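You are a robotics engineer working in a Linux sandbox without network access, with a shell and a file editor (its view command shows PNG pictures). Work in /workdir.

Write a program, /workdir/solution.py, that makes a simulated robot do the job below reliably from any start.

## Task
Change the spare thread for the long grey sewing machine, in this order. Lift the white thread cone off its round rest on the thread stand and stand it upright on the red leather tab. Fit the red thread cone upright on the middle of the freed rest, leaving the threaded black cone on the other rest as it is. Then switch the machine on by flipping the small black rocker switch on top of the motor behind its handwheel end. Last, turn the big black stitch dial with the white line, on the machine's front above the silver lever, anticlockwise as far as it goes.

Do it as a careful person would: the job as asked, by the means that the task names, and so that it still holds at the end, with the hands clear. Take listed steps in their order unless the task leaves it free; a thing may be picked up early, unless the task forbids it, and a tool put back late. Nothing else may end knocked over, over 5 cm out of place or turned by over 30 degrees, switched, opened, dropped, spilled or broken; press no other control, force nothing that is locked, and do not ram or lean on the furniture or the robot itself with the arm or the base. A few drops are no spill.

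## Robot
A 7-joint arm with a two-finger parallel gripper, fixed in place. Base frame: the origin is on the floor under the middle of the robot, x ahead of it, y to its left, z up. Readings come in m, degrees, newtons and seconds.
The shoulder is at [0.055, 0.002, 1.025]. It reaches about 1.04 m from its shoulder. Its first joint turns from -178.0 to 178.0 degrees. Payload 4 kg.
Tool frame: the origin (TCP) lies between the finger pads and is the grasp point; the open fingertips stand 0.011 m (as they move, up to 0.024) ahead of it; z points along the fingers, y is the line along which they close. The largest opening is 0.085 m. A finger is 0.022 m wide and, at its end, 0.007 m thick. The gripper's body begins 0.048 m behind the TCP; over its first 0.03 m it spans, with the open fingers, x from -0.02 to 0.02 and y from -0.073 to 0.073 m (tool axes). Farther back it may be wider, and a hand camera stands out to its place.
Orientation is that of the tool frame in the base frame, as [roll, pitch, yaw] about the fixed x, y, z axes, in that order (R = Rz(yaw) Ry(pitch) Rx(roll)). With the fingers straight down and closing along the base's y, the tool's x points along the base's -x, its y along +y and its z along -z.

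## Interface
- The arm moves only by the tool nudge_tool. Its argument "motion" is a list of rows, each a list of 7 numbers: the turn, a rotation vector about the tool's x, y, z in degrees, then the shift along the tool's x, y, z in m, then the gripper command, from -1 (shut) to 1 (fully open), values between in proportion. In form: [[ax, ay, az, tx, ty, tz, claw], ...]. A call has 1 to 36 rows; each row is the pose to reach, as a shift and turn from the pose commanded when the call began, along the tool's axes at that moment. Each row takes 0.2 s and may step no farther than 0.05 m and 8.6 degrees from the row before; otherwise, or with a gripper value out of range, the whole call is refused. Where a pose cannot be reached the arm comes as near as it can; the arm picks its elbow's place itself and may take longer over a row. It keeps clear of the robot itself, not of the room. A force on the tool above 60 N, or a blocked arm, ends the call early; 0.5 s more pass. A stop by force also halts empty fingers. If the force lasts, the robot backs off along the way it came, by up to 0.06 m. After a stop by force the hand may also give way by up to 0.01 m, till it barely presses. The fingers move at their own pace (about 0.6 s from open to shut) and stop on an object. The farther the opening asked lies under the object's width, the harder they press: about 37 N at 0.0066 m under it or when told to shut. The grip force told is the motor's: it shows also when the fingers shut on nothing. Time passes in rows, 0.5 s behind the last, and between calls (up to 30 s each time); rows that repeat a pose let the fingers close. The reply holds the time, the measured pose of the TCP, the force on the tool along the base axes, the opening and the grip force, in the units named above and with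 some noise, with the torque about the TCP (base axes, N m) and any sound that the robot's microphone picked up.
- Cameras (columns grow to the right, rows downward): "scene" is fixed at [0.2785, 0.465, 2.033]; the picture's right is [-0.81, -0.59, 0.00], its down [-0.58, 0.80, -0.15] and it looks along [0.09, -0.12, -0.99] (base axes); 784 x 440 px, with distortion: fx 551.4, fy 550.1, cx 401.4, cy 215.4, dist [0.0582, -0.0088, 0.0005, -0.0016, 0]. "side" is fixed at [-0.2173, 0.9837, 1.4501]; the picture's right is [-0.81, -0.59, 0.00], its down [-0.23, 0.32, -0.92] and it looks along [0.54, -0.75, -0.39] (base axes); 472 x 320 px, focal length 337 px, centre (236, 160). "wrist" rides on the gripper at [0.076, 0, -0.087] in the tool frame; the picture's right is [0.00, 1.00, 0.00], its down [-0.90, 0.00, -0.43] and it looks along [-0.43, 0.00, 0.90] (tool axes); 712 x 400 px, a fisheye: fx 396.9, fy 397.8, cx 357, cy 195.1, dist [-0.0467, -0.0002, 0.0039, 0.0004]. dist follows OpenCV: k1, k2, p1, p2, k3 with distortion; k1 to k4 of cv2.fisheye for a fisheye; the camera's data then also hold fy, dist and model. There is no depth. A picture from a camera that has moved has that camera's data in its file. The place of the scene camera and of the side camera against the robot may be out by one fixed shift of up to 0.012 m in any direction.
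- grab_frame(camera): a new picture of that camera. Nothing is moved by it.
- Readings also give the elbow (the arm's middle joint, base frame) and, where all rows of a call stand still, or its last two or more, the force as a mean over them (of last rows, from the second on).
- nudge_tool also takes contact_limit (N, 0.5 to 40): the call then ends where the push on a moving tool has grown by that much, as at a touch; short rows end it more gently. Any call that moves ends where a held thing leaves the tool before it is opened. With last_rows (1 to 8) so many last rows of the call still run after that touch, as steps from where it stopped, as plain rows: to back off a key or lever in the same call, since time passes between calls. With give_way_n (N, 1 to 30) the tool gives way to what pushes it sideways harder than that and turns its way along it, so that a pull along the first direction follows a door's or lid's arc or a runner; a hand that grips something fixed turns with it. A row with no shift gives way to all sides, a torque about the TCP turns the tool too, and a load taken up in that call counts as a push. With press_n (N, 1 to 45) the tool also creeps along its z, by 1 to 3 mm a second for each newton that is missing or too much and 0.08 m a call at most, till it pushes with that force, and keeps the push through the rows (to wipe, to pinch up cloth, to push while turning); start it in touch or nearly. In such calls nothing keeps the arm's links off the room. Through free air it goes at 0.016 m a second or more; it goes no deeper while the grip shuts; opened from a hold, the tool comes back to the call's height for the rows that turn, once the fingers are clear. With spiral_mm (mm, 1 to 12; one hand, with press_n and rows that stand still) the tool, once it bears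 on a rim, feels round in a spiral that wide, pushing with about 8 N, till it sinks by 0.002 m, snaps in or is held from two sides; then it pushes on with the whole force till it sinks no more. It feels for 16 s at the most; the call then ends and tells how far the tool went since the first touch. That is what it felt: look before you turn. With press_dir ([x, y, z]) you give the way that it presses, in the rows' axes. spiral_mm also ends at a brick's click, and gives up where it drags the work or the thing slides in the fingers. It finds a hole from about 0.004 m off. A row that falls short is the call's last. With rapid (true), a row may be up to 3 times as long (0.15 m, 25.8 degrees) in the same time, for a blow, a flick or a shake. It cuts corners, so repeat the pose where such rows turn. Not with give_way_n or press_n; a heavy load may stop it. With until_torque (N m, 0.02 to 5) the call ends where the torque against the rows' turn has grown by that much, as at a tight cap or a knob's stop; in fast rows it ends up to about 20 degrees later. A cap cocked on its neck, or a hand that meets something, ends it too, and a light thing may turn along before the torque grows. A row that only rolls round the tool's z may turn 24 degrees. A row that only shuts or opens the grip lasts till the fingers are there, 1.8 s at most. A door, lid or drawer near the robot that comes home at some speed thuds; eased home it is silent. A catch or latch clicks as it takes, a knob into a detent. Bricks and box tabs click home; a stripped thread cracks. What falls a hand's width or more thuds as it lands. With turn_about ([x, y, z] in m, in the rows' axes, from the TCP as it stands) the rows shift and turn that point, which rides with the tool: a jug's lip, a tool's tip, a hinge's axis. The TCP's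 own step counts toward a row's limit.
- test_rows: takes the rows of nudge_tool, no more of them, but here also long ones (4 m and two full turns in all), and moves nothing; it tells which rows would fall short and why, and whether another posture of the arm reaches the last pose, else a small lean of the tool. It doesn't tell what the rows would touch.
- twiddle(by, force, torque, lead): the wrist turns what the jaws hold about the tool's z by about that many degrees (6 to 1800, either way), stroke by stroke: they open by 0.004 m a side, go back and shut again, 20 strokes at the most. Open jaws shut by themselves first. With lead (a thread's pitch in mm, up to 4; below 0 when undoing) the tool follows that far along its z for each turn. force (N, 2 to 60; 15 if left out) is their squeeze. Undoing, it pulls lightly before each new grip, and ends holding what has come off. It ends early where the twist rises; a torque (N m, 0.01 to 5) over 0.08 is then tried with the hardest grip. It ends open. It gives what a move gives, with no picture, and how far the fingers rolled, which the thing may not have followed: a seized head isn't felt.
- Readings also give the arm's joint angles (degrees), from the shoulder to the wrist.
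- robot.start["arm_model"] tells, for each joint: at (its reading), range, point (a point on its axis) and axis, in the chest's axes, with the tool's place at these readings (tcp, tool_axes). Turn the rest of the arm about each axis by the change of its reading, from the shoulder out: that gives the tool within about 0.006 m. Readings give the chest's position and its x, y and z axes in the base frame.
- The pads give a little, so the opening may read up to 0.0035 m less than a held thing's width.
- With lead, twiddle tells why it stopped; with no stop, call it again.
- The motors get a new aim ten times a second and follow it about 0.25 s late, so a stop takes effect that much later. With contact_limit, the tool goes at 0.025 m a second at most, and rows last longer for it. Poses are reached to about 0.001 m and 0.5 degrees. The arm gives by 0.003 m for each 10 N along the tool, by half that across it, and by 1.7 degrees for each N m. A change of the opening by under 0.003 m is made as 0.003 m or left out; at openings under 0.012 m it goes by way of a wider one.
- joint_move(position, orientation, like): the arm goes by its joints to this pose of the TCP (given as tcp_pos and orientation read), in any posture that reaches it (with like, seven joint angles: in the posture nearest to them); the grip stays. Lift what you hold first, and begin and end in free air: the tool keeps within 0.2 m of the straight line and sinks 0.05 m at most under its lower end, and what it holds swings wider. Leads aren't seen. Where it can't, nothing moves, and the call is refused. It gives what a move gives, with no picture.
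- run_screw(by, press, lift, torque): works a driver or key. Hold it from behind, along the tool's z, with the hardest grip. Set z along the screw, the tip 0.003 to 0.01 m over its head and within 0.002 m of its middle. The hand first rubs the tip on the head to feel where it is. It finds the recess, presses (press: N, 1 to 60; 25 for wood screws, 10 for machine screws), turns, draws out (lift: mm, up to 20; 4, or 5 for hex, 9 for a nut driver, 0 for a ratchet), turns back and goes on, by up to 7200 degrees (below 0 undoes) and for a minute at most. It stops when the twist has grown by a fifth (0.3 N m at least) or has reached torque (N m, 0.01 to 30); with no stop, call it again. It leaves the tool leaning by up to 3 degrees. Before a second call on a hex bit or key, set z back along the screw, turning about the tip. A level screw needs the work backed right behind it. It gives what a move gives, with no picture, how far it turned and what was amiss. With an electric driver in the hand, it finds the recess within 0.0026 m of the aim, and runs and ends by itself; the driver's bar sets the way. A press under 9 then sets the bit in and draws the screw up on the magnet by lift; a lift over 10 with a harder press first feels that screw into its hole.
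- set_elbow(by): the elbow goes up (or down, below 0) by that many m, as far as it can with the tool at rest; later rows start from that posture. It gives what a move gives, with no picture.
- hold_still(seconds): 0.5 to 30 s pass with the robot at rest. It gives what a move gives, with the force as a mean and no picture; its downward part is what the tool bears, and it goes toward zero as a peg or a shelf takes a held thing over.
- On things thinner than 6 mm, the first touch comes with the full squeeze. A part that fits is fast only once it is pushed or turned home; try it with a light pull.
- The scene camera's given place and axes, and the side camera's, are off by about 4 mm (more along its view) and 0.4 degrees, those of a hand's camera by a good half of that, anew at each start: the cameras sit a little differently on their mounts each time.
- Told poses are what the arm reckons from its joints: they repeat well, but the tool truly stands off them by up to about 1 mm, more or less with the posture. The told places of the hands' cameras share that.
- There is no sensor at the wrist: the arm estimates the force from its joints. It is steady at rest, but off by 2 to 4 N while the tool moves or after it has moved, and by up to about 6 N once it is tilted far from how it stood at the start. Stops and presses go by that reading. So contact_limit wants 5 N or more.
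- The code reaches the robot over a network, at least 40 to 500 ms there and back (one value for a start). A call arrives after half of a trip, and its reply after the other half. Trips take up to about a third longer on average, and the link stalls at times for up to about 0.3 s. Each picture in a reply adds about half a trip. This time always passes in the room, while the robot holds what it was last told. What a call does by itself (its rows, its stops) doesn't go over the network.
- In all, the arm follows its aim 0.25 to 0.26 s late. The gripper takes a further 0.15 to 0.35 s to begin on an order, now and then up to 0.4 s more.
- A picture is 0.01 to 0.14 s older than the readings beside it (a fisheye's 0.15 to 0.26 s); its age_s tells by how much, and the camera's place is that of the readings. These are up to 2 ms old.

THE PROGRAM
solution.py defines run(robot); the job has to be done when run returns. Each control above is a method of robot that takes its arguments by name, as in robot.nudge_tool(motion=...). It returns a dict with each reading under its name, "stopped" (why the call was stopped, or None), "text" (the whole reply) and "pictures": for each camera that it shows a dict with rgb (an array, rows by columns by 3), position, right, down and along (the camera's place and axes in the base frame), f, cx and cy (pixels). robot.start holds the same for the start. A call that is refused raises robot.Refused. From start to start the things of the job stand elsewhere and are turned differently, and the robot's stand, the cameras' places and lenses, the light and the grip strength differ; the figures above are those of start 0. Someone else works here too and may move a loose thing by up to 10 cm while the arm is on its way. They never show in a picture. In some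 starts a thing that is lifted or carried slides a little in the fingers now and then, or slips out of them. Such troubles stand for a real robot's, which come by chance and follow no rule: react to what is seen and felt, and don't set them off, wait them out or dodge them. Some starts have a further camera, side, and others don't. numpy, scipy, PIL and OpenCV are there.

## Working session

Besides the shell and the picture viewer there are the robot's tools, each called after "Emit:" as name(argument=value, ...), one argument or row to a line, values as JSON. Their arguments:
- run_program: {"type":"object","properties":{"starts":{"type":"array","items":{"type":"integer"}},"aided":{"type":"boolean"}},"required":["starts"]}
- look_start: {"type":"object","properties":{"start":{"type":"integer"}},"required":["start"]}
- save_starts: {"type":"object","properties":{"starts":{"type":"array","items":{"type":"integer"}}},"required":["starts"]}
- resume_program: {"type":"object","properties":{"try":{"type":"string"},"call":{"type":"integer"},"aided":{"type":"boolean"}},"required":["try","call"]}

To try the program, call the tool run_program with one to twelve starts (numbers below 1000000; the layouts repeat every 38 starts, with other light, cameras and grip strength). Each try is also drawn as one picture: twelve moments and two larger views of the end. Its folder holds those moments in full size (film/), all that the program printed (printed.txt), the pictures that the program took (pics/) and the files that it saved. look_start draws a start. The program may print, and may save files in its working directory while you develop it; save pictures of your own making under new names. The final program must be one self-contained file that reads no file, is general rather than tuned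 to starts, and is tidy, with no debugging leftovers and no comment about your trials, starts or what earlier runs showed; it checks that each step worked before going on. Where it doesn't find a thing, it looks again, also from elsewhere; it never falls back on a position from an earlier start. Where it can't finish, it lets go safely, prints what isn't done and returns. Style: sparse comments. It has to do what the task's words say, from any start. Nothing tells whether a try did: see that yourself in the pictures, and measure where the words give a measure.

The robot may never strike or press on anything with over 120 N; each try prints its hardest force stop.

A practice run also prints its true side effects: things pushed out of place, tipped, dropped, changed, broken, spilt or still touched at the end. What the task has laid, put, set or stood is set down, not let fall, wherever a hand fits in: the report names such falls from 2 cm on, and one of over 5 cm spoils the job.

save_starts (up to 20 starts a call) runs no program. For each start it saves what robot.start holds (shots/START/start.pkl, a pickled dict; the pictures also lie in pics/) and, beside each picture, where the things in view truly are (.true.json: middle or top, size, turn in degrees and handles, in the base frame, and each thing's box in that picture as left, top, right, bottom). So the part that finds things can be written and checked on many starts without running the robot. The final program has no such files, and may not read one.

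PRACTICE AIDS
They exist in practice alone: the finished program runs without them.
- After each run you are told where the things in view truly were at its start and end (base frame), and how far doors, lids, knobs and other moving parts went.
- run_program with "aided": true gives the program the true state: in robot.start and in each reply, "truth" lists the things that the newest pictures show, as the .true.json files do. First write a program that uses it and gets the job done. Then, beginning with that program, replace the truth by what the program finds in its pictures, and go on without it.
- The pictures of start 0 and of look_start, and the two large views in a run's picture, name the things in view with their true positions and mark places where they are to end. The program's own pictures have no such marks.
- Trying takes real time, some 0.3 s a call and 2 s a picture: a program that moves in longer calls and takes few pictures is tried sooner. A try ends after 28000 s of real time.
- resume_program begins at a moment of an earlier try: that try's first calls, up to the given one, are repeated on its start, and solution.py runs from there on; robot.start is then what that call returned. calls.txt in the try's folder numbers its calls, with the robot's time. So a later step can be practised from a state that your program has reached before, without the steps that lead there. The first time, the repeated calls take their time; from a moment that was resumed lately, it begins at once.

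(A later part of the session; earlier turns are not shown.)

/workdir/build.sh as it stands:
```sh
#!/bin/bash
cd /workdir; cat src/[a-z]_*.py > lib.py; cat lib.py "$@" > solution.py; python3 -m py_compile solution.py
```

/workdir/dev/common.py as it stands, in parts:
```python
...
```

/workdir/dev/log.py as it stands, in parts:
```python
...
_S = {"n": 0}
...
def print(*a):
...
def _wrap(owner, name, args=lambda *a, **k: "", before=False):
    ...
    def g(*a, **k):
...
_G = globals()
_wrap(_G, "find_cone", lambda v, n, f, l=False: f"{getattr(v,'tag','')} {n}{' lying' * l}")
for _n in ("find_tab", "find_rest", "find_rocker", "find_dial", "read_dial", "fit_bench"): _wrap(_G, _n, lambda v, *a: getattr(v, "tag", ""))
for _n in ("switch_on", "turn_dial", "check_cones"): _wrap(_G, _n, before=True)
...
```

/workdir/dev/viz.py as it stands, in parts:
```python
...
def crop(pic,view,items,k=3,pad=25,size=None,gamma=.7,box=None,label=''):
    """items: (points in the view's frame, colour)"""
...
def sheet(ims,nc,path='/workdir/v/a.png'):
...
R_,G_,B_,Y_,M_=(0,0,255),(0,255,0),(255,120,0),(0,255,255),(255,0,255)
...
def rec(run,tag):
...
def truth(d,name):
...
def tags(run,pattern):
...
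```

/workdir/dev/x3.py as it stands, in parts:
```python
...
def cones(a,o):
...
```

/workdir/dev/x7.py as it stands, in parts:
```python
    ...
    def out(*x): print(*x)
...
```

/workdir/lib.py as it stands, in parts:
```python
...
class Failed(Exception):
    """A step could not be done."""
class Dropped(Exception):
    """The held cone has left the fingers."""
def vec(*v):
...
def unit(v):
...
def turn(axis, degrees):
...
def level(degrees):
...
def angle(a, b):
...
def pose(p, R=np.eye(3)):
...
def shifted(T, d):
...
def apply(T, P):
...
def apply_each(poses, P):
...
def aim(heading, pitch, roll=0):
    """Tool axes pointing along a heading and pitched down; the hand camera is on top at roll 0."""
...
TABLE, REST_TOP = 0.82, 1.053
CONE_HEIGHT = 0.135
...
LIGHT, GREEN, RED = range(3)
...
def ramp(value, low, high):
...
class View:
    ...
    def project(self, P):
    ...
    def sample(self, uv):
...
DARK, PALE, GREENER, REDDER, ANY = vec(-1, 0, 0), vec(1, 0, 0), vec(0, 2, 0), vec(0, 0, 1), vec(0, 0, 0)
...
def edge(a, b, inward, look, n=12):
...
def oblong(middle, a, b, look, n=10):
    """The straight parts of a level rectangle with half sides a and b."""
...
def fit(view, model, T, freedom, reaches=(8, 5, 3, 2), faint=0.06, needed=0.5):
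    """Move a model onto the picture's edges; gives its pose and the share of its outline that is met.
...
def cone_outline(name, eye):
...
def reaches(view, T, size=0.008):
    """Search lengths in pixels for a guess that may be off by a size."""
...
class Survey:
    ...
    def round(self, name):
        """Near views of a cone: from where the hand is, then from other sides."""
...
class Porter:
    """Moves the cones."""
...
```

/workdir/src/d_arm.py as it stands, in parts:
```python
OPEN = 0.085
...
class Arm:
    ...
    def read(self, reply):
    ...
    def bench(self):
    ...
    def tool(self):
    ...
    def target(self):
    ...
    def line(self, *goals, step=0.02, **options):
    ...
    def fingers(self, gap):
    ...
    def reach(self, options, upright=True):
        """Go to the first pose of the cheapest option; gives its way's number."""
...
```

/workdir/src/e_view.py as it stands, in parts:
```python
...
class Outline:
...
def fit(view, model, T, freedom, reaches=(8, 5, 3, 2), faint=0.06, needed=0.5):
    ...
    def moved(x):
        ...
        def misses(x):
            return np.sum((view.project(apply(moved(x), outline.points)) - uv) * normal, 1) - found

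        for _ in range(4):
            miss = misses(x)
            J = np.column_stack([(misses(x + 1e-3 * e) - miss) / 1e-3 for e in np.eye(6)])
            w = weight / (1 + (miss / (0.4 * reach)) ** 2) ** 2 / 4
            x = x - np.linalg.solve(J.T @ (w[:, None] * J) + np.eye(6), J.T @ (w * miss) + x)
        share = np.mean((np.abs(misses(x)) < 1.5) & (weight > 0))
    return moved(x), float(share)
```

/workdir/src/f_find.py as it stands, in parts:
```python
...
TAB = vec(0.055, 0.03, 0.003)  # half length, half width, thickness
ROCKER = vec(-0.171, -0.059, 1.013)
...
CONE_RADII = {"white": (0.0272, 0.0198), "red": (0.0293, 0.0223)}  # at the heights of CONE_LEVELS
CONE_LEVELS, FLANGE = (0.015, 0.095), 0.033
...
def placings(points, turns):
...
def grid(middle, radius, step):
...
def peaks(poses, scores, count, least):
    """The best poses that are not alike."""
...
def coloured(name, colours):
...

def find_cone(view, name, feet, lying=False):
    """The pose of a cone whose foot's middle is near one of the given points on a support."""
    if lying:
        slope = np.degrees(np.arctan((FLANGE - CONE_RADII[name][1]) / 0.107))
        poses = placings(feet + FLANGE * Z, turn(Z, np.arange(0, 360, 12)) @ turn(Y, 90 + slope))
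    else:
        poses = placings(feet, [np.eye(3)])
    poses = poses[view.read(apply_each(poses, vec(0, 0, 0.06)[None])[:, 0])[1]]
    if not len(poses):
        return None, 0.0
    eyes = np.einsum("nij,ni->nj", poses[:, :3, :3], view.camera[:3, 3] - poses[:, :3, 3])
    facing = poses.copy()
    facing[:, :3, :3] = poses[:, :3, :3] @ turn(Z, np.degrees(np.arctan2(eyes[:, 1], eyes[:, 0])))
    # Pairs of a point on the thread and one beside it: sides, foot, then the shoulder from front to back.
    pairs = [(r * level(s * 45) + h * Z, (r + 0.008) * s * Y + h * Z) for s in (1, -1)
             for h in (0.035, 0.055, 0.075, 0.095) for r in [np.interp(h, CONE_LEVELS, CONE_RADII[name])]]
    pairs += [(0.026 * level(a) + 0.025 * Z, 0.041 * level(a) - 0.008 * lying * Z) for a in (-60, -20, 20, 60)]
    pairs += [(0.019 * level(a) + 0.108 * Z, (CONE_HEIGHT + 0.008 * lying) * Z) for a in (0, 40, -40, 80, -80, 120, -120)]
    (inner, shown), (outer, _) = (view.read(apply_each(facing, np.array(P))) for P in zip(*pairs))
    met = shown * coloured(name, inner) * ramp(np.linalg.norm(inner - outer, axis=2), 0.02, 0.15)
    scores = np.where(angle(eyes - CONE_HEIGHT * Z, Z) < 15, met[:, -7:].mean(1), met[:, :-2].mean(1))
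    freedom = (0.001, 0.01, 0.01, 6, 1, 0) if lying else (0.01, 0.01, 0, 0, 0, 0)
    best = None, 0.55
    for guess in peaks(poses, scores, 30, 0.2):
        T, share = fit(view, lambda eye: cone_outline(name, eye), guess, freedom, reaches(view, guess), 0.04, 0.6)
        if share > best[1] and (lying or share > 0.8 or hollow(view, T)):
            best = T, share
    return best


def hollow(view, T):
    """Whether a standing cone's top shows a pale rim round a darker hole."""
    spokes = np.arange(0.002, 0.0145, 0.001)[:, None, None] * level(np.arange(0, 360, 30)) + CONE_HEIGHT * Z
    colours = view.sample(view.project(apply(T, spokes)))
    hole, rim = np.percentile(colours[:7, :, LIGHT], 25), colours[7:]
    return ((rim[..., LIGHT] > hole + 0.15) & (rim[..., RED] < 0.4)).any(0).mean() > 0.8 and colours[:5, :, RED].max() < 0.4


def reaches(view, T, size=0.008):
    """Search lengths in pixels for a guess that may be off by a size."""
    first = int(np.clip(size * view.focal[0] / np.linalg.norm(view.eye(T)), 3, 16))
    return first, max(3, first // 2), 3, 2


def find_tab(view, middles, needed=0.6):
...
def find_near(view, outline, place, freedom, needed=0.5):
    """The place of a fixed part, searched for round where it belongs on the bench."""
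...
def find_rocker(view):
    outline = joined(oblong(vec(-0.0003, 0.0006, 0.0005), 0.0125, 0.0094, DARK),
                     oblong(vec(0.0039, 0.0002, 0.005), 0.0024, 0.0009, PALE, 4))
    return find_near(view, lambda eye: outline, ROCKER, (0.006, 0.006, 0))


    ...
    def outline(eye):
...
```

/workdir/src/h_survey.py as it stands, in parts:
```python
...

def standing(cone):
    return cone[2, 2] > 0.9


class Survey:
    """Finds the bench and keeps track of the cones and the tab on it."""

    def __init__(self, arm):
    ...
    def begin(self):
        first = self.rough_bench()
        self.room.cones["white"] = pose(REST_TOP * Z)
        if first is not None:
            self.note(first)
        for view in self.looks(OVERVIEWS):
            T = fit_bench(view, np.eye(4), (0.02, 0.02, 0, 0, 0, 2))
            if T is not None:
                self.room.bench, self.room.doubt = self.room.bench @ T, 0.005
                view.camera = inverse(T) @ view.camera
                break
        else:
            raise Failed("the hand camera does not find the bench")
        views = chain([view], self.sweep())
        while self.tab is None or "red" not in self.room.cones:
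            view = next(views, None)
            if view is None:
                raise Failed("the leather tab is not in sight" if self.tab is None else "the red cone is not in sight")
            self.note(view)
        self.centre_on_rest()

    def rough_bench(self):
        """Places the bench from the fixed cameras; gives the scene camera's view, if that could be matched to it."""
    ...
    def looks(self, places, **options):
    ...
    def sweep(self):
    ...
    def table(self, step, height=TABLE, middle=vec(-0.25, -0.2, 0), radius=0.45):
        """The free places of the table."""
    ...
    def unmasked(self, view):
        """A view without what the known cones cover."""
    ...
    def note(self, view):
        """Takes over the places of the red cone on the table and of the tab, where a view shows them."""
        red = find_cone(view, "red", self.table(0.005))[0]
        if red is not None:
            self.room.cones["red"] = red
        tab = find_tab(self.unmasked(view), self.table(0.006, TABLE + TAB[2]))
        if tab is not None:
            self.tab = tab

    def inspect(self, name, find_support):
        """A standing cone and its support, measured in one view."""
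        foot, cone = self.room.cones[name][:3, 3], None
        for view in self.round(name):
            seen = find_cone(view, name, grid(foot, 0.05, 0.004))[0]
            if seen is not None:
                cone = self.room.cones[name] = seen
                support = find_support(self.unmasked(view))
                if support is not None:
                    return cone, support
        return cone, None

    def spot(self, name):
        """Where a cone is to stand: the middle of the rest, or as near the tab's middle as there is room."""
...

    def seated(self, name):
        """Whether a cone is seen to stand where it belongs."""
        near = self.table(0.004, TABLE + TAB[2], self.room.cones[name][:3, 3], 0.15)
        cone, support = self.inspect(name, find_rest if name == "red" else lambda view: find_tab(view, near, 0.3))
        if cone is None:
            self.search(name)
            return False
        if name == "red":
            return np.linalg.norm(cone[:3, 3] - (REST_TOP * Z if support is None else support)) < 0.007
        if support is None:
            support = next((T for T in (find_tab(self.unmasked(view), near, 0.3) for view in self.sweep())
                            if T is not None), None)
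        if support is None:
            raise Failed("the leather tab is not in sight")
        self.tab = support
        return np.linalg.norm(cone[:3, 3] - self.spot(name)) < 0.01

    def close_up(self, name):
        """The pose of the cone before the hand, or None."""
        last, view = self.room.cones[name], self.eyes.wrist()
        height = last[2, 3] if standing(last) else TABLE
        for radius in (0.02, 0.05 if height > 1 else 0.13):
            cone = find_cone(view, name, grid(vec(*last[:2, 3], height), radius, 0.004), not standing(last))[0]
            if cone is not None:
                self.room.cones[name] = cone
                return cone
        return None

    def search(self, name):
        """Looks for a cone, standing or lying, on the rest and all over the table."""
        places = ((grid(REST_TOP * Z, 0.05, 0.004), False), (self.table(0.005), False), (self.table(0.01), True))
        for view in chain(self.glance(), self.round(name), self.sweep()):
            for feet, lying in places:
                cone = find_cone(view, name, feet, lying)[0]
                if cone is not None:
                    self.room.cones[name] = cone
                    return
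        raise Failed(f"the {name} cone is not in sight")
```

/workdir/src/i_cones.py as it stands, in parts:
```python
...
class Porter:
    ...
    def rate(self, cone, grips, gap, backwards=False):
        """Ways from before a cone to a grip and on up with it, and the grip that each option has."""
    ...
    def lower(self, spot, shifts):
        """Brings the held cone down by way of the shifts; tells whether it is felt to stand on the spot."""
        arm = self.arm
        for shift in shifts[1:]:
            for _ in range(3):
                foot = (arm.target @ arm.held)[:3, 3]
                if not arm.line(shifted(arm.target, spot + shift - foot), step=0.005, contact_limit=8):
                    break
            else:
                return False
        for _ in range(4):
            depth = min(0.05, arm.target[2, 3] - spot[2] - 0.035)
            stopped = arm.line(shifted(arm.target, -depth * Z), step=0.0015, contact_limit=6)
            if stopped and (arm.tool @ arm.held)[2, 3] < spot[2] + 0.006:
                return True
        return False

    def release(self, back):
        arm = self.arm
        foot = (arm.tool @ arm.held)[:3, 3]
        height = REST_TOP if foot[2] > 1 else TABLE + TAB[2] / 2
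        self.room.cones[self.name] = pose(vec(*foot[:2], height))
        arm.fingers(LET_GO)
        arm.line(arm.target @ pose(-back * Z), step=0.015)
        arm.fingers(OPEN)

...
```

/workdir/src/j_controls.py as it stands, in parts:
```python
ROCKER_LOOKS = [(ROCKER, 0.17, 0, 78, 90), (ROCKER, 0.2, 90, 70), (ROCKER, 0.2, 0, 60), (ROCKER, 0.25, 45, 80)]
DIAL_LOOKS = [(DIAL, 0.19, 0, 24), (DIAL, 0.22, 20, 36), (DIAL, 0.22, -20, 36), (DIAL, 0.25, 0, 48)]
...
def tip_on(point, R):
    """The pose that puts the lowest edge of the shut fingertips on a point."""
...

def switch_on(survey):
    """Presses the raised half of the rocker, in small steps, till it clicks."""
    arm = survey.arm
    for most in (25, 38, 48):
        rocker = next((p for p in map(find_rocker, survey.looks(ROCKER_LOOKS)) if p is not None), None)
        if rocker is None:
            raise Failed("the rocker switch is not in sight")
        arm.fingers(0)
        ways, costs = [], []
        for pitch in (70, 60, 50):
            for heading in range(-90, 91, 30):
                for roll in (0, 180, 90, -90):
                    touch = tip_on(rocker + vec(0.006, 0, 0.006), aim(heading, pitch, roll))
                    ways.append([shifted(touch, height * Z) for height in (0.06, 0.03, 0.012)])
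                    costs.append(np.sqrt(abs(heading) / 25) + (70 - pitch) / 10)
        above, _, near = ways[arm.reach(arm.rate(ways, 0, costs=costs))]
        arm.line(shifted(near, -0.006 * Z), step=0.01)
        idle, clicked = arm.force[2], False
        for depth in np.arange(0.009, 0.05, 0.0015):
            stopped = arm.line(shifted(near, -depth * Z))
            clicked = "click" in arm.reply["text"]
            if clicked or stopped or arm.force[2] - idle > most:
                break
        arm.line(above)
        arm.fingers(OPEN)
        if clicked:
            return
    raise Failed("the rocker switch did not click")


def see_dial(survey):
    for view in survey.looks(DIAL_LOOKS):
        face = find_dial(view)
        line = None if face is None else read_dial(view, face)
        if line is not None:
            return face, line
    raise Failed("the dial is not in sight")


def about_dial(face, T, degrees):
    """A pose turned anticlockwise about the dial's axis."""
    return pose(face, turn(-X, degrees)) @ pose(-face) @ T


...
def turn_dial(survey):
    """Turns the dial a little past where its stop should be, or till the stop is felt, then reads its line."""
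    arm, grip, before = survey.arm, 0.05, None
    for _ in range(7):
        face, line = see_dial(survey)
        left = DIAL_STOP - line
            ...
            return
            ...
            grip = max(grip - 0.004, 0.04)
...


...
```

View /workdir/v/a.png

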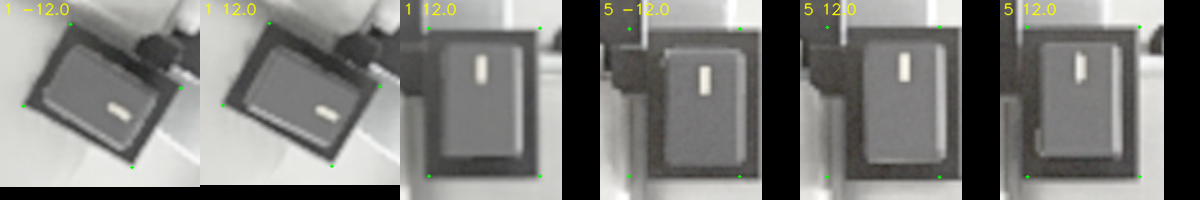

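```bash
cd /workdir && grep -n "find_tab\|seated\|find_cone.*None" runs/010_start7/log.txt | cut -c1-100; python3 - <<'E'
p='src/f_find.py'; s=open(p).read()
s=s.replace('''                     oblong(vec(0.0039, 0.0002, 0.005), 0.0024, 0.0009, PALE, 4))
    return find_near(view, lambda eye: outline, ROCKER, (0.006, 0.006, 0))
''','''                     *(edge((0.0035, y, 0.0044), (0.006, y, 0.0044), s * Y, PALE, 8) for s, y in ((1, -0.0006), (-1, 0.0012))))
    return find_near(view, lambda eye: outline, ROCKER, (0.006, 0.006, 0))


def read_rocker(view, rocker):
    """Whether the switch is on, from how far out its white mark lies; None if this view does not tell."""
    eye = view.eye(pose(rocker))
    off, on = (x + (0.0044 - z) * eye[0] / eye[2] for x, z in ((0.0037, 0.0054), (0.0056, 0.0034)))
    patch = grid(vec(0.0047, 0, 0.0044), 0.005, 0.00025)
    light = view.sample(view.project(rocker + patch))[:, LIGHT]
    weights = np.clip(light - (np.median(light) + light.max()) / 2, 0, None)
    if on - off < 0.001 or weights.max() < 0.2:
        return None
    return np.average(patch[:, 0], weights=weights) > (on + off) / 2
''')
open(p,'w').write(s)

p='src/j_controls.py'; s=open(p).read()
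a=s.index('def switch_on'); b=s.index('def see_dial')
s=s[:a]+'''def see(survey, looks, find, read, what):
    """A control's place and setting."""
    for view in survey.looks(looks):
        place = find(view)
        setting = None if place is None else read(view, place)
        if setting is not None:
            return place, setting
    raise Failed(f"the {what} is not in sight")


def press_rocker(arm, point, most):
    """Pushes on a slant, the way the rocker's top goes, in small steps till it clicks."""
    slant, ways, costs = vec(0.5, 0, -0.866), [], []
    for pitch in (70, 60, 50):
        for heading in range(-90, 91, 30):
            for roll in (0, 180, 90, -90):
                start = tip_on(point - 0.004 * slant, aim(heading, pitch, roll))
                ways.append([shifted(start, height * Z) for height in (0.055, 0.03, 0.01)])
                costs.append(np.sqrt(abs(heading) / 5) + (70 - pitch) / 5 + 2 * (roll % 180 > 0))
    arm.fingers(0)
    above, _, near = ways[arm.reach(arm.rate(ways, 0, costs=costs))]
    start = shifted(near, -0.01 * Z)
    arm.line(start, step=0.008)
    idle = arm.force
    for depth in np.arange(0.003, 0.045, 0.0015):
        stopped = arm.line(shifted(start, depth * slant))
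        if stopped or "click" in arm.reply["text"] or np.linalg.norm(arm.force - idle) > most:
            break
        if start[2, 3] - arm.tool[2, 3] > 0.016 + most * 0.0002:
            break
    arm.line(shifted(arm.tool, 0.015 * Z), above, step=0.008)
    arm.fingers(OPEN)


def switch_on(survey):
    presses = [(0.004, 25), (0.0025, 35), (0.0055, 45), (0.004, 50)]
    while True:
        rocker, on = see(survey, ROCKER_LOOKS, find_rocker, read_rocker, "rocker switch")
        if on:
            return
        if not presses:
            raise Failed("the rocker switch does not flip")
        offset, most = presses.pop(0)
        press_rocker(survey.arm, rocker + vec(offset, 0, 0.0053), most)


'''+s[s.index('def about_dial'):]
s=s.replace('face, line = see_dial(survey)','face, line = see(survey, DIAL_LOOKS, find_dial, read_dial, "dial")')
open(p,'w').write(s)

p='src/h_survey.py'; s=open(p).read()
a=s.index('    def seated'); b=s.index('    def close_up')
s=s[:a]+'''    def seated(self, name):
        """Whether a cone is seen to stand where it belongs."""
        near, tabs = self.table(0.004, TABLE + TAB[2], self.room.cones[name][:3, 3], 0.15), [self.tab]

        def confirm_tab(view):
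            """Much of the tab is hidden under the cone, so two sightings have to agree."""
            tab = find_tab(view, near, 0.3)
            if tab is None or any(np.linalg.norm((tab - T)[:3, 3]) < 0.007 for T in tabs):
                return tab
            tabs.append(tab)
            return None

        cone, support = self.inspect(name, find_rest if name == "red" else confirm_tab)
        if cone is None:
            self.search(name)
            return False
        if name == "red":
            return np.linalg.norm(cone[:3, 3] - (REST_TOP * Z if support is None else support)) < 0.007
        if support is None:
            support = first(confirm_tab(self.unmasked(view)) for view in self.sweep())
        if support is None:
            raise Failed("the leather tab is not in sight")
        self.tab = support
        return np.linalg.norm(cone[:3, 3] - self.spot(name)) < 0.01

'''+s[b:]
s=s.replace('''def standing(cone):
    return cone[2, 2] > 0.9
''','''def standing(cone):
    return cone[2, 2] > 0.9


def first(results):
    return next((result for result in results if result is not None), None)
''')
s=s.replace('''        first = self.rough_bench()
        self.room.cones["white"] = pose(REST_TOP * Z)
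        if first is not None:
            self.note(first)
''','''        view = self.rough_bench()
        self.room.cones["white"] = pose(REST_TOP * Z)
        if view is not None:
            self.note(view)
''')
open(p,'w').write(s)

p='src/i_cones.py'; s=open(p).read()
a=s.index('        for _ in range(4):\n            depth'); b=s.index('    def release')
s=s[:a]+'''        touch = np.inf
        for _ in range(6):
            depth = min(0.05, arm.target[2, 3] - spot[2] - 0.035)
            if depth > 0.002 and arm.line(shifted(arm.target, -depth * Z), step=0.0015, contact_limit=6):
                # The force reading is rough, so the touch has to come twice at one height.
                if touch - arm.tool[2, 3] < 0.002:
                    return (arm.tool @ arm.held)[2, 3] < spot[2] + 0.012
                touch = arm.tool[2, 3]
        return False

'''+s[b:]
open(p,'w').write(s)
p='dev/log.py'; s=open(p).read()
s=s.replace('"find_rocker", ','"find_rocker", "read_rocker", ')
open(p,'w').write(s)
E
./build.sh dev/log.py; cd dev; cat > t11.py <<'E'
from viz import *
L=[(r,f'wrist0{k}') for r in('012_start1','012_start5') for k in(1,2,3)]+[(r.split('/')[-1],t) for r in sorted(glob.glob('/workdir/runs/010_*')) for t in tags(r.split('/')[-1],'find_rocker')]
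for run,tag in L:
    d=rec(run,tag); t=truth(d,'switch')[0]; v=d['view']; r=find_rocker(v)
    print(run,tag,'err',(r-t['p'])*1000,t['now'],read_rocker(v,r))
E
python3 t11.py
```

```text
3:   0.0   find_tab  = [-276.2,-312.1,823.0]@11.5 [0.1s]
19:  41.6   find_cone wrist06 red = (None, 0.55) [0.0s]
20:  41.6   find_tab wrist06 = None [0.0s]
22:  41.6   find_tab scene07 = [-276.5,-311.8,823.0]@11.2 [0.0s]
26:  58.5   find_tab wrist08 = [-278.7,-311.2,823.0]@11.4 [0.1s]
27:  58.5   seated white = True [0.5s]
38:  96.0   find_cone scene11 red = (None, 0.55) [0.0s]
43: 103.9   find_cone wrist13 red = (None, 0.55) [0.1s]
44: 103.9   find_cone wrist13 red = (None, 0.55) [0.4s]
46: 105.7   find_cone scene14 red = (None, 0.55) [0.0s]
50: 115.2   find_cone wrist16 red = (None, 0.55) [0.1s]
51: 115.2   find_cone wrist16 red = (None, 0.55) [0.4s]
53: 116.9   find_cone scene17 red = (None, 0.55) [0.0s]
66: 156.8   seated red = True [0.4s]
85: 226.5   seated red = True [0.6s]
88: 233.7   find_tab wrist25 = [-276.7,-313.5,823.0]@11.4 [0.1s]
89: 233.7   seated white = True [0.7s]
012_start1 wrist01 err [-0.9  0.2  0. ] -12.0 False
012_start1 wrist02 err [-0.7  0.5  0. ] 12.0 True
012_start1 wrist03 err [-1.5  0.9  0. ] 12.0 True
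012_start5 wrist01 err [0.8 0.2 0. ] -12.0 False
012_start5 wrist02 err [ 0.8 -0.   0. ] 12.0 True
012_start5 wrist03 err [1.1 0.1 0. ] 12.0 True
010_start0 wrist12 err [0.1 0.1 0. ] -12.0 False
010_start0 wrist13 err [-0.1 -0.1  0. ] -12.0 False
010_start1 wrist12 err [-0.8  0.2  0. ] -12.0 False
010_start3 wrist12 err [-0.2 -0.5  0. ] -12.0 False
010_start4 wrist12 err [-0.3 -0.2  0. ] -12.0 False
010_start5 wrist23 err [ 1.4 -0.8  0. ] -12.0 False
010_start5 wrist24 err [1.3 0.5 0. ] -12.0 False
010_start6 wrist12 err [-0.5 -0.3  0. ] -12.0 False
010_start7 wrist21 err [-0.8 -0.1  0. ] -12.0 False
010_start8 wrist12 err [-0.3  0.3  0. ] -12.0 False
```

```bash
cd /workdir && sed -n '28,58p' runs/010_start7/log.txt | cut -c1-130; cd dev; cat > t12.py <<'E'
from viz import *
run=sys.argv[1]; ims=[]
for tag in sys.argv[2:]:
    d=rec(run,tag); v=d['view']; items=[]
    for t in truth(d,'thread cone'): print(tag,t['p']*1000,t.get('tilt'))
    for n,T in d['cones'].items(): items.append((apply(T,cone_outline(n,v.eye(T)).points),G_))
    h,w=v.blind.shape
    ims.append(crop(d['pic'],v,items or [(np.zeros((1,3)),G_)],size=(620,350),box=(0,0,w,h),label=tag,gamma=.8))
sheet(ims,2)
E
python3 t12.py 010_start7 wrist09 wrist10 wrist13 wrist16
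```

```text
  58.5 > pick red
  77.5   travel len 4.6 legs 4 to [-96.8,-389.5,920.1] z [-0.62  0.61 -0.5 ] = True [0.0s]
  78.6   find_cone wrist09 red = ([-159.3,-326.7,820.0]@0.0, 0.82) [0.1s]
  81.0   find_cone wrist10 red = ([-158.9,-326.2,820.0]@0.0, 0.79) [0.1s]
  85.0   hold gap 0.0516 force 30.6 in tool [-43.2,-0.1,24.6] = None [0.0s]
  88.6   * stopped in row 13: the held thing left the tool; the commanded pose is now the measured one [] F [-1.9, 0.3, -1.0] M [0
  88.6   * gap 0.0516 -> 0.0304
  88.6 !! pick Dropped [-159.1,-326.0,920.1]@0.2
  88.6 > recover [-159.1,-326.0,920.1]@0.2
  96.0 > search red
  96.0   find_cone scene11 red = (None, 0.55) [0.0s]
  96.0   find_cone scene11 red = ([-165.3,-317.9,820.0]@0.0, 0.76) [0.4s]
  96.0 > pick red
 100.4   travel len 0.3 legs 1 to [-103.7,-379.2,919.8] z [-0.61  0.61 -0.5 ] = True [0.0s]
 101.5   find_cone wrist12 red = ([-163.6,-317.4,820.0]@0.0, 0.80) [0.1s]
 103.9   find_cone wrist13 red = (None, 0.55) [0.1s]
 103.9   find_cone wrist13 red = (None, 0.55) [0.4s]
 105.7 > search red
 105.7   find_cone scene14 red = (None, 0.55) [0.0s]
 105.7   find_cone scene14 red = ([-163.2,-317.0,820.0]@0.0, 0.74) [0.4s]
 111.5   travel len 1.0 legs 1 to [-101.0,-378.2,919.8] z [-0.61  0.61 -0.5 ] = True [0.0s]
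 112.6   find_cone wrist15 red = ([-163.7,-317.2,820.0]@0.0, 0.79) [0.1s]
 115.2   find_cone wrist16 red = (None, 0.55) [0.1s]
 115.2   find_cone wrist16 red = (None, 0.55) [0.4s]
 116.9 > search red
 116.9   find_cone scene17 red = (None, 0.55) [0.0s]
 116.9   find_cone scene17 red = ([-162.8,-317.1,820.0]@0.0, 0.75) [0.4s]
 120.8   travel len 0.0 legs 1 to [-101.8,-378.1,920.5] z [-0.61  0.61 -0.5 ] = True [0.0s]
 121.9   find_cone wrist18 red = ([-164.2,-317.3,820.0]@0.0, 0.80) [0.1s]
 124.3   find_cone wrist19 red = ([-163.4,-316.8,820.0]@0.0, 0.59) [0.1s]
 128.4   hold gap 0.0516 force 30.0 in tool [-42.7,0.3,25.1] = None [0.0s]
wrist09 [-274.8 -310.1  890. ] 0
wrist09 [-158.9 -326.6  887. ] 0
wrist10 [-274.8 -310.1  890. ] 0
wrist10 [-158.9 -326.6  887. ] 0
wrist13 [-274.8 -310.1  890. ] 0
wrist13 [-163.8 -317.6  887. ] 0
wrist16 [-274.8 -310.1  890. ] 0
wrist16 [-163.8 -317.6  887. ] 0
```

View /workdir/v/a.png

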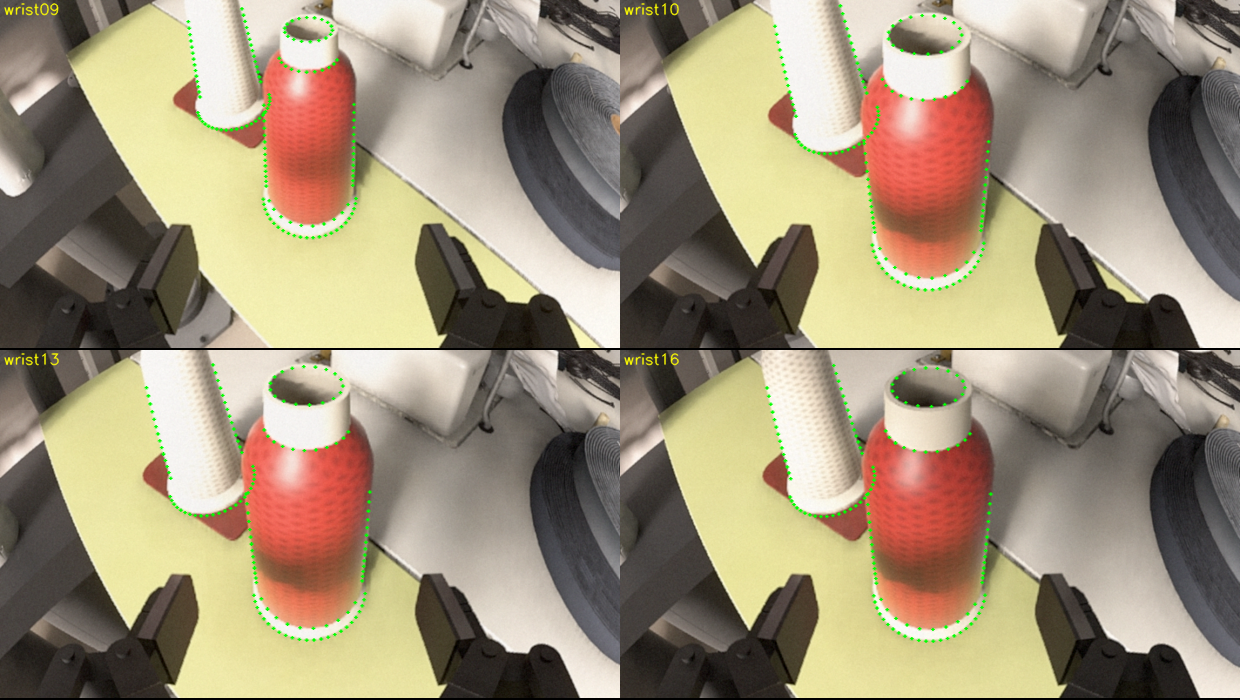

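```bash
cd /workdir && python3 - <<'E'
p='src/e_view.py'; s=open(p).read()
s=s.replace('''        share = np.mean((np.abs(misses(x)) < 1.5) & (weight > 0))
''','''        pixel = np.linalg.norm(outline.points - view.eye(moved(x)), axis=1) / view.focal[0]
        share = np.mean((np.abs(misses(x)) < np.maximum(1.5, 0.0008 / pixel)) & (weight > 0))
''')
open(p,'w').write(s)
p='src/f_find.py'; s=open(p).read()
s=s.replace('''    first = int(np.clip(size * view.focal[0] / np.linalg.norm(view.eye(T)), 3, 16))
    return first, max(3, first // 2), 3, 2
''','''    scale = view.focal[0] / np.linalg.norm(view.eye(T))
    return np.clip(scale * vec(size, size / 2, size / 3, size / 4), (3, 3, 3, 2), 16).astype(int)
''')
open(p,'w').write(s)
E
./build.sh dev/log.py; cd dev; cat > t13.py <<'E'
from viz import *
import re,lib
for path in sorted(glob.glob(f'/workdir/runs/{sys.argv[1]}*/log.txt')):
    run=path.split('/')[-2]; out=[]
    for l in open(path):
        m=re.search(r'find_cone (wrist\d+) (\w+) = \((\S+), ([\d.]+)',l)
        if not m: continue
        d=rec(run,m[1]); name=m[2]
        if name not in d['cones'] or d['held'] is not None: continue
        last=d['cones'][name][:3,3]; ts=[t['p']-.0675*Z for t in truth(d,'thread cone')]
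        if not ts: continue
        t=min(ts,key=lambda p:np.linalg.norm(p-last))
        T,s=find_cone(d['view'],name,grid(last,.02,.004))
        out.append(f"{name[0]}{m[1][5:]} {m[4]}>{s:.2f}"+('' if T is None else f"({np.linalg.norm((T[:3,3]-t)[:2])*1000:.0f}{'' if hollow(d['view'],T) else '!'})"))
    print(run,' '.join(dict.fromkeys(out)))
E
python3 t13.py 010
```

```text
010_start0 w03 0.97>0.97(1) w04 0.80>0.80(1) w05 0.77>0.89(1) w08 0.79>0.91(1) r09 0.92>0.92(1) r10 0.88>0.98(1) r11 0.86>0.85(1) r16 0.89>0.89(0) w17 0.96>0.96(1)
010_start1 r02 0.55>0.00 w03 0.94>0.94(2) w04 0.74>0.86(3) w05 0.69>0.86(3) w08 0.97>0.97(2) r09 0.95>0.95(0) r10 0.84>0.93(0) r11 0.85>0.85(1) r15 0.84>0.84(1) w16 0.96>0.96(2)
010_start3 w03 0.96>0.96(1) w04 0.94>0.94(1) w05 0.79>0.89(1) w08 0.91>0.96(0) r09 0.95>0.96(1) r10 0.89>0.95(0) r11 0.87>0.86(1) r15 0.89>0.89(1) w16 0.94>0.94(1)
010_start4 w03 0.90>0.90(0) w04 0.89>0.89(1) w05 0.87>0.91(1) w08 0.70>0.86(1) r09 0.97>0.97(0) r10 0.91>0.93(0) r11 0.89>0.89(1) r15 0.92>0.92(0) w16 0.96>0.96(2)
010_start5 w03 0.96>0.96(1) w04 0.86>0.87(1) w05 0.86>0.87(1) w08 0.70>0.77(1) w09 0.66>0.73(2) w10 0.76>0.84(1) w13 0.67>0.74(2) w14 0.76>0.81(2) w15 0.69>0.81(1) w18 0.79>0.81(2) w19 0.97>0.96(2) r20 0.82>0.90(1) r21 0.70>0.84(1) r22 0.86>0.86(1) r27 0.86>0.86(1) w28 0.96>0.96(2)
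010_start6 w03 0.97>0.97(2) w04 0.97>0.97(2) w05 0.83>0.94(1) w08 0.86>0.90(1) r09 0.93>0.93(1) r10 0.91>0.93(0) r11 0.85>0.85(2) r15 0.84>0.84(1) w16 0.84>0.86(1)
010_start7 w03 0.94>0.94(2) w04 0.86>0.86(1) w05 0.81>0.91(1) w08 0.96>0.96(2) r09 0.82>0.84(0) r10 0.79>0.82(0) r12 0.80>0.82(0) r13 0.55>0.82(1) r15 0.79>0.81(0) r16 0.55>0.55 r18 0.80>0.82(0) r19 0.59>0.88(0) r20 0.82>0.85(1) r24 0.78>0.78(1) w25 0.77>0.79(1)
010_start8 w03 0.79>0.79(2) w04 0.63>0.73(1) w05 0.62>0.71(1) w08 0.64>0.86(2) r09 0.62>0.71(2) r10 0.66>0.75(1) r11 0.64>0.67(1) r15 0.82>0.82(2) w16 0.91>0.91(0)
```

```bash
cd /workdir/dev && cat > t14.py <<'E'
from viz import *
import lib
ims=[]
for a in sys.argv[1:]:
    run,tag,name=a.split(':'); d=rec(run,tag); v=d['view']; last=d['cones'][name]
    T,s=fit(v,lambda e:cone_outline(name,e),last,(.01,.01,0,0,0,0),reaches(v,last),.04,.6); print(a,T[:3,3]*1000,round(s,2),hollow(v,T),reaches(v,last),'blind share',v.read(apply(T,cone_outline(name,v.eye(T)).points))[1].mean())
    sp=np.arange(0.002, 0.0145, 0.001)[:, None, None] * level(np.arange(0, 360, 30)) + CONE_HEIGHT * Z
    c=v.sample(v.project(apply(T,sp))); print(' hole',np.percentile(c[:7,:,0],25).round(2),'rim',np.round(c[7:,:,0].max(0),2).tolist())
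    ims.append(crop(d['pic'],v,[(apply(T,cone_outline(name,v.eye(T)).points),G_)],size=(310,560),pad=25,label=a,gamma=.8))
sheet(ims,len(ims))
E
python3 t14.py 010_start7:wrist16:red 010_start8:wrist05:white 010_start8:wrist09:red 010_start8:wrist11:red
```

```text
010_start7:wrist16:red [-163.9 -317.2  820. ] 0.86 True [15  7  5  3] blind share 1.0
 hole -1.1 rim [-0.25, -0.14000000059604645, 0.03999999910593033, 0.03999999910593033, -0.11999999731779099, -0.12999999523162842, -0.029999999329447746, -0.0, -0.019999999552965164, 0.1599999964237213, 0.14000000059604645, -0.009999999776482582]
010_start8:wrist05:white [   0.7    0.4 1053. ] 0.73 True [16  8  5  4] blind share 0.9428571428571428
 hole -1.01 rim [-0.20000000298023224, -0.3199999928474426, -0.33000001311302185, -0.25999999046325684, -0.019999999552965164, -0.029999999329447746, -1.25, -1.100000023841858, 0.05999999865889549, -0.009999999776482582, -0.25999999046325684, -0.14000000059604645]
010_start8:wrist09:red [-321.3 -191.7  820. ] 0.64 True [13  6  4  3] blind share 1.0
 hole -0.79 rim [-0.05000000074505806, -0.019999999552965164, 0.10000000149011612, 0.009999999776482582, 0.029999999329447746, -0.009999999776482582, -0.05999999865889549, -0.05999999865889549, 0.09000000357627869, 0.17000000178813934, 0.18000000715255737, 0.09000000357627869]
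010_start8:wrist11:red [  -0.7   -0.3 1053. ] 0.66 True [13  6  4  3] blind share 1.0
 hole -0.95 rim [-0.20000000298023224, -0.3100000023841858, -0.2800000011920929, -0.05999999865889549, 0.009999999776482582, -0.05000000074505806, -0.4699999988079071, -0.3100000023841858, 0.09000000357627869, -0.05000000074505806, -0.07000000029802322, -0.27000001072883606]
```

View /workdir/v/a.png

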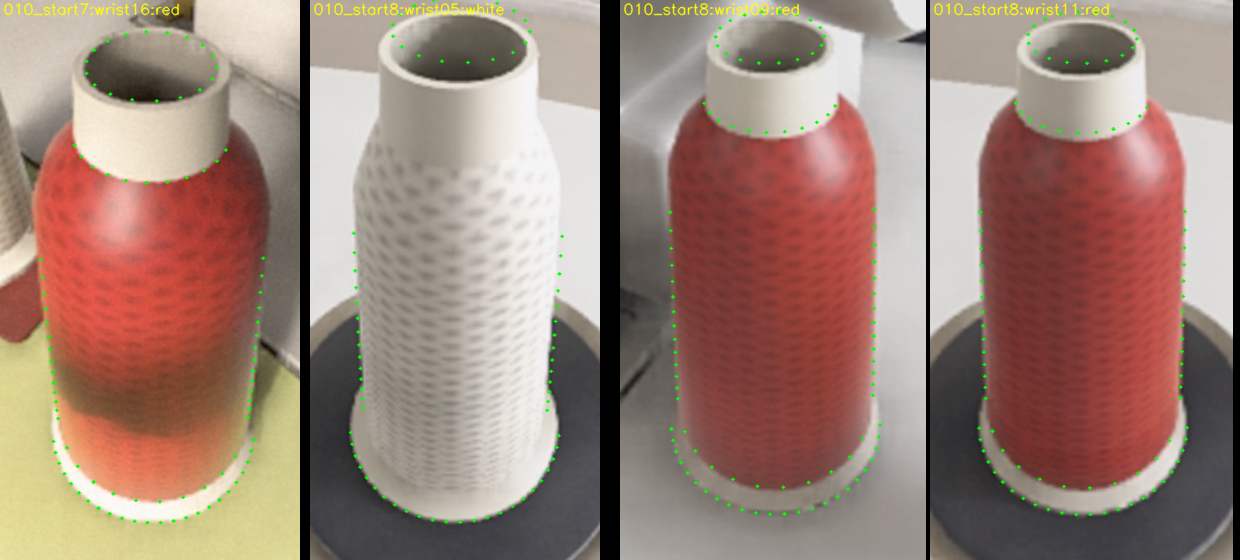

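```bash
cd /workdir && python3 - <<'E'
p='src/f_find.py'; s=open(p).read()
a=s.index('def find_cone'); b=s.index('def hollow')
s=s[:a]+'''def cone_guesses(view, name, feet, lying=False):
    """Likely poses of a cone whose foot's middle is over one of the given points."""
    if lying:
        slope = np.degrees(np.arctan((FLANGE - CONE_RADII[name][1]) / 0.107))
        poses = placings(feet + FLANGE * Z, turn(Z, np.arange(0, 360, 12)) @ turn(Y, 90 + slope))
    else:
        poses = placings(feet, [np.eye(3)])
    poses = poses[view.read(apply_each(poses, vec(0, 0, 0.06)[None])[:, 0])[1]]
    if not len(poses):
        return []
    eyes = np.einsum("nij,ni->nj", poses[:, :3, :3], view.camera[:3, 3] - poses[:, :3, 3])
    facing = poses.copy()
    facing[:, :3, :3] = poses[:, :3, :3] @ turn(Z, np.degrees(np.arctan2(eyes[:, 1], eyes[:, 0])))
    # Pairs of a point on the thread and one beside it: sides, foot, then the shoulder from front to back.
    pairs = [(r * level(s * 45) + h * Z, (r + 0.008) * s * Y + h * Z) for s in (1, -1)
             for h in (0.035, 0.055, 0.075, 0.095) for r in [np.interp(h, CONE_LEVELS, CONE_RADII[name])]]
    pairs += [(0.026 * level(a) + 0.025 * Z, 0.041 * level(a) - 0.008 * lying * Z) for a in (-60, -20, 20, 60)]
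    pairs += [(0.019 * level(a) + 0.108 * Z, (CONE_HEIGHT + 0.008 * lying) * Z) for a in (0, 40, -40, 80, -80, 120, -120)]
    (inner, shown), (outer, _) = (view.read(apply_each(facing, np.array(P))) for P in zip(*pairs))
    met = shown * coloured(name, inner) * ramp(np.linalg.norm(inner - outer, axis=2), 0.02, 0.15)
    scores = np.where(angle(eyes - CONE_HEIGHT * Z, Z) < 15, met[:, -7:].mean(1), met[:, :-2].mean(1))
    return list(peaks(poses, scores, 30, 0.2))


def standing(cone):
    return cone[2, 2] > 0.9


def find_cone(view, name, guesses):
    best = None, 0.55
    for guess in guesses:
        freedom = (0.01, 0.01, 0.002, 0, 0, 0) if standing(guess) else (0.002, 0.01, 0.01, 6, 1, 0)
        T, share = guess, 0.3
        for _ in range(2):
            if 0.3 <= share < 0.8:
                T, share = fit(view, lambda eye: cone_outline(name, eye), T, freedom, reaches(view, T), 0.04, 0.6)
        if share > best[1] and abs(T[2, 3] - guess[2, 3]) < 0.006 and (share > 0.8 or not standing(T) or hollow(view, T)):
            best = shifted(T, (guess[2, 3] - T[2, 3]) * Z), share
    return best[0]


'''+s[b:]
open(p,'w').write(s)
p='src/h_survey.py'; s=open(p).read()
s=s.replace('''def standing(cone):
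    return cone[2, 2] > 0.9


''','')
s=s.replace('find_cone(view, "red", self.table(0.005))[0]','find_cone(view, "red", cone_guesses(view, "red", self.table(0.005)))')
s=s.replace('''        foot, cone = self.room.cones[name][:3, 3], None
        for view in self.round(name):
            seen = find_cone(view, name, grid(foot, 0.05, 0.004))[0]
''','''        last, cone = self.room.cones[name], None
        for view in self.round(name):
            seen = find_cone(view, name, [last, *cone_guesses(view, name, grid(last[:3, 3], 0.05, 0.004))])
''')
s=s.replace('''        height = last[2, 3] if standing(last) else TABLE
        for radius in (0.02, 0.05 if height > 1 else 0.13):
            cone = find_cone(view, name, grid(vec(*last[:2, 3], height), radius, 0.004), not standing(last))[0]
''','''        foot = last[:3, 3] if standing(last) else vec(*last[:2, 3], TABLE)
        for radius in (0.02, 0.05 if foot[2] > 1 else 0.13):
            cone = find_cone(view, name, [last, *cone_guesses(view, name, grid(foot, radius, 0.005), not standing(last))])
''')
s=s.replace('cone = find_cone(view, name, feet, lying)[0]','cone = find_cone(view, name, cone_guesses(view, name, feet, lying))')
open(p,'w').write(s)
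p='dev/log.py'; s=open(p).read()
s=s.replace('''_wrap(_G, "find_cone", lambda v, n, f, l=False: f"{getattr(v,'tag','')} {n}{' lying' * l}")''','''_fit = fit
def fit(*a, **k):
    r = _fit(*a, **k); _S["share"] = max(_S.get("share", 0), r[1]); return r
_wrap(_G, "find_cone", lambda v, n, g: f"{getattr(v,'tag','')} {n}{' lying' * (len(g) > 0 and not standing(g[0]))} share {_S.pop('share', 0):.2f}")''')
s=s.replace('''_wrap(_G, _n, lambda v, *a: getattr(v, "tag", ""))''','''_wrap(_G, _n, lambda v, *a: getattr(v, "tag", "") + f" share {_S.pop('share', 0):.2f}")''')
open(p,'w').write(s)
E
cat > dev/topple.py <<'E'


_done = set()
def _topple(s):
    if s.name in _done: return
    _done.add(s.name); a = s.arm; T = a.target
    k = int(abs(a.room.bench[0, 3] * 1e4) + len(_done)) % 3
    axis = (T[:3, 1], T[:3, 2] * [1, 1, 0], -T[:3, 2] * [1, 1, 0])[k]
    a.line(pose(T[:3, 3], turn(unit(axis), 35) @ T[:3, :3]))
    cone = a.tool @ a.held; a.fingers(OPEN); print("TOPPLED", s.name, k)
    raise Dropped(pose(cone[:3, 3]))
_lower, _pick = Porter.lower, Porter.pick
def _l(s, *x):
    if s.name == "white": _topple(s)
    return _lower(s, *x)
def _p(s, n):
    _pick(s, n)
    if n == "red": _topple(s)
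Porter.lower, Porter.pick = _l, _p
switch_on = turn_dial = check_cones = lambda *a: None
E
./build.sh dev/log.py dev/topple.py; cd dev; sed -i 's/T,s=find_cone(d\[.view.\],name,grid(last,.02,.004))/T=find_cone(d["view"],name,[d["cones"][name]]+cone_guesses(d["view"],name,grid(last,.02,.004))); s=SH.pop("s",0)/' t13.py; sed -i 's/^import re,lib/import re,lib\nSH={}; f0=lib.fit\ndef f1(*a,**k):\n    r=f0(*a,**k); SH["s"]=max(SH.get("s",0),r[1]); return r\nlib.fit=f1/' t13.py; python3 t13.py 010
```

```text
010_start0 w03 0.97>0.97(1) w04 0.80>0.81(1) w05 0.77>0.89(1) w08 0.79>0.94(1) r09 0.92>0.96(0) r10 0.88>0.98(0) r11 0.86>0.87(1) r16 0.89>0.89(0) w17 0.96>0.96(1)
010_start1 r02 0.55>0.00 w03 0.94>0.93(2) w04 0.74>0.93(3) w05 0.69>0.93(2) w08 0.97>0.94(2) r09 0.95>0.93(1) r10 0.84>0.95(1) r11 0.85>0.84(1) r15 0.84>0.84(1) w16 0.96>0.99(1)
010_start3 w03 0.96>0.96(1) w04 0.94>0.94(1) w05 0.79>0.90(0) w08 0.91>0.93(1) r09 0.95>0.96(0) r10 0.89>0.95(0) r11 0.87>0.86(1) r15 0.89>0.90(1) w16 0.94>0.97(1)
010_start4 w03 0.90>0.90(1) w04 0.89>0.89(1) w05 0.87>0.91(1) w08 0.70>0.89(0) r09 0.97>0.97(0) r10 0.91>0.92(0) r11 0.89>0.89(1) r15 0.92>0.92(0) w16 0.96>1.00(1)
010_start5 w03 0.96>0.96(1) w04 0.86>0.87(1) w05 0.86>0.89(1) w08 0.70>0.89(1) w09 0.66>0.90(1) w10 0.76>0.99(0) w13 0.67>0.87(1) w14 0.76>0.90(2) w15 0.69>0.94(1) w18 0.79>0.99(1) w19 0.97>0.97(2) r20 0.82>0.91(1) r21 0.70>0.90(1) r22 0.86>0.84(1) r27 0.86>0.85(1) w28 0.96>0.97(2)
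010_start6 w03 0.97>0.97(2) w04 0.97>0.99(2) w05 0.83>0.94(1) w08 0.86>0.91(2) r09 0.93>0.93(1) r10 0.91>0.93(0) r11 0.85>0.85(1) r15 0.84>0.85(1) w16 0.84>0.91(1)
010_start7 w03 0.94>0.94(2) w04 0.86>0.86(1) w05 0.81>0.90(1) w08 0.96>0.96(1) r09 0.82>0.82(0) r10 0.79>0.81(1) r12 0.80>0.81(0) r13 0.55>0.80(0) r15 0.79>0.81(1) r16 0.55>0.85(1) r18 0.80>0.80(1) r19 0.59>0.88(1) r20 0.82>0.84(1) r24 0.78>0.79(1) w25 0.77>0.83(1)
010_start8 w03 0.79>0.96(1) w04 0.63>0.94(1) w05 0.62>0.97(0) w08 0.64>0.93(1) r09 0.62>0.87(1) r10 0.66>0.95(1) r11 0.64>0.89(1) r15 0.82>0.91(1) w16 0.91>0.91(0)
```

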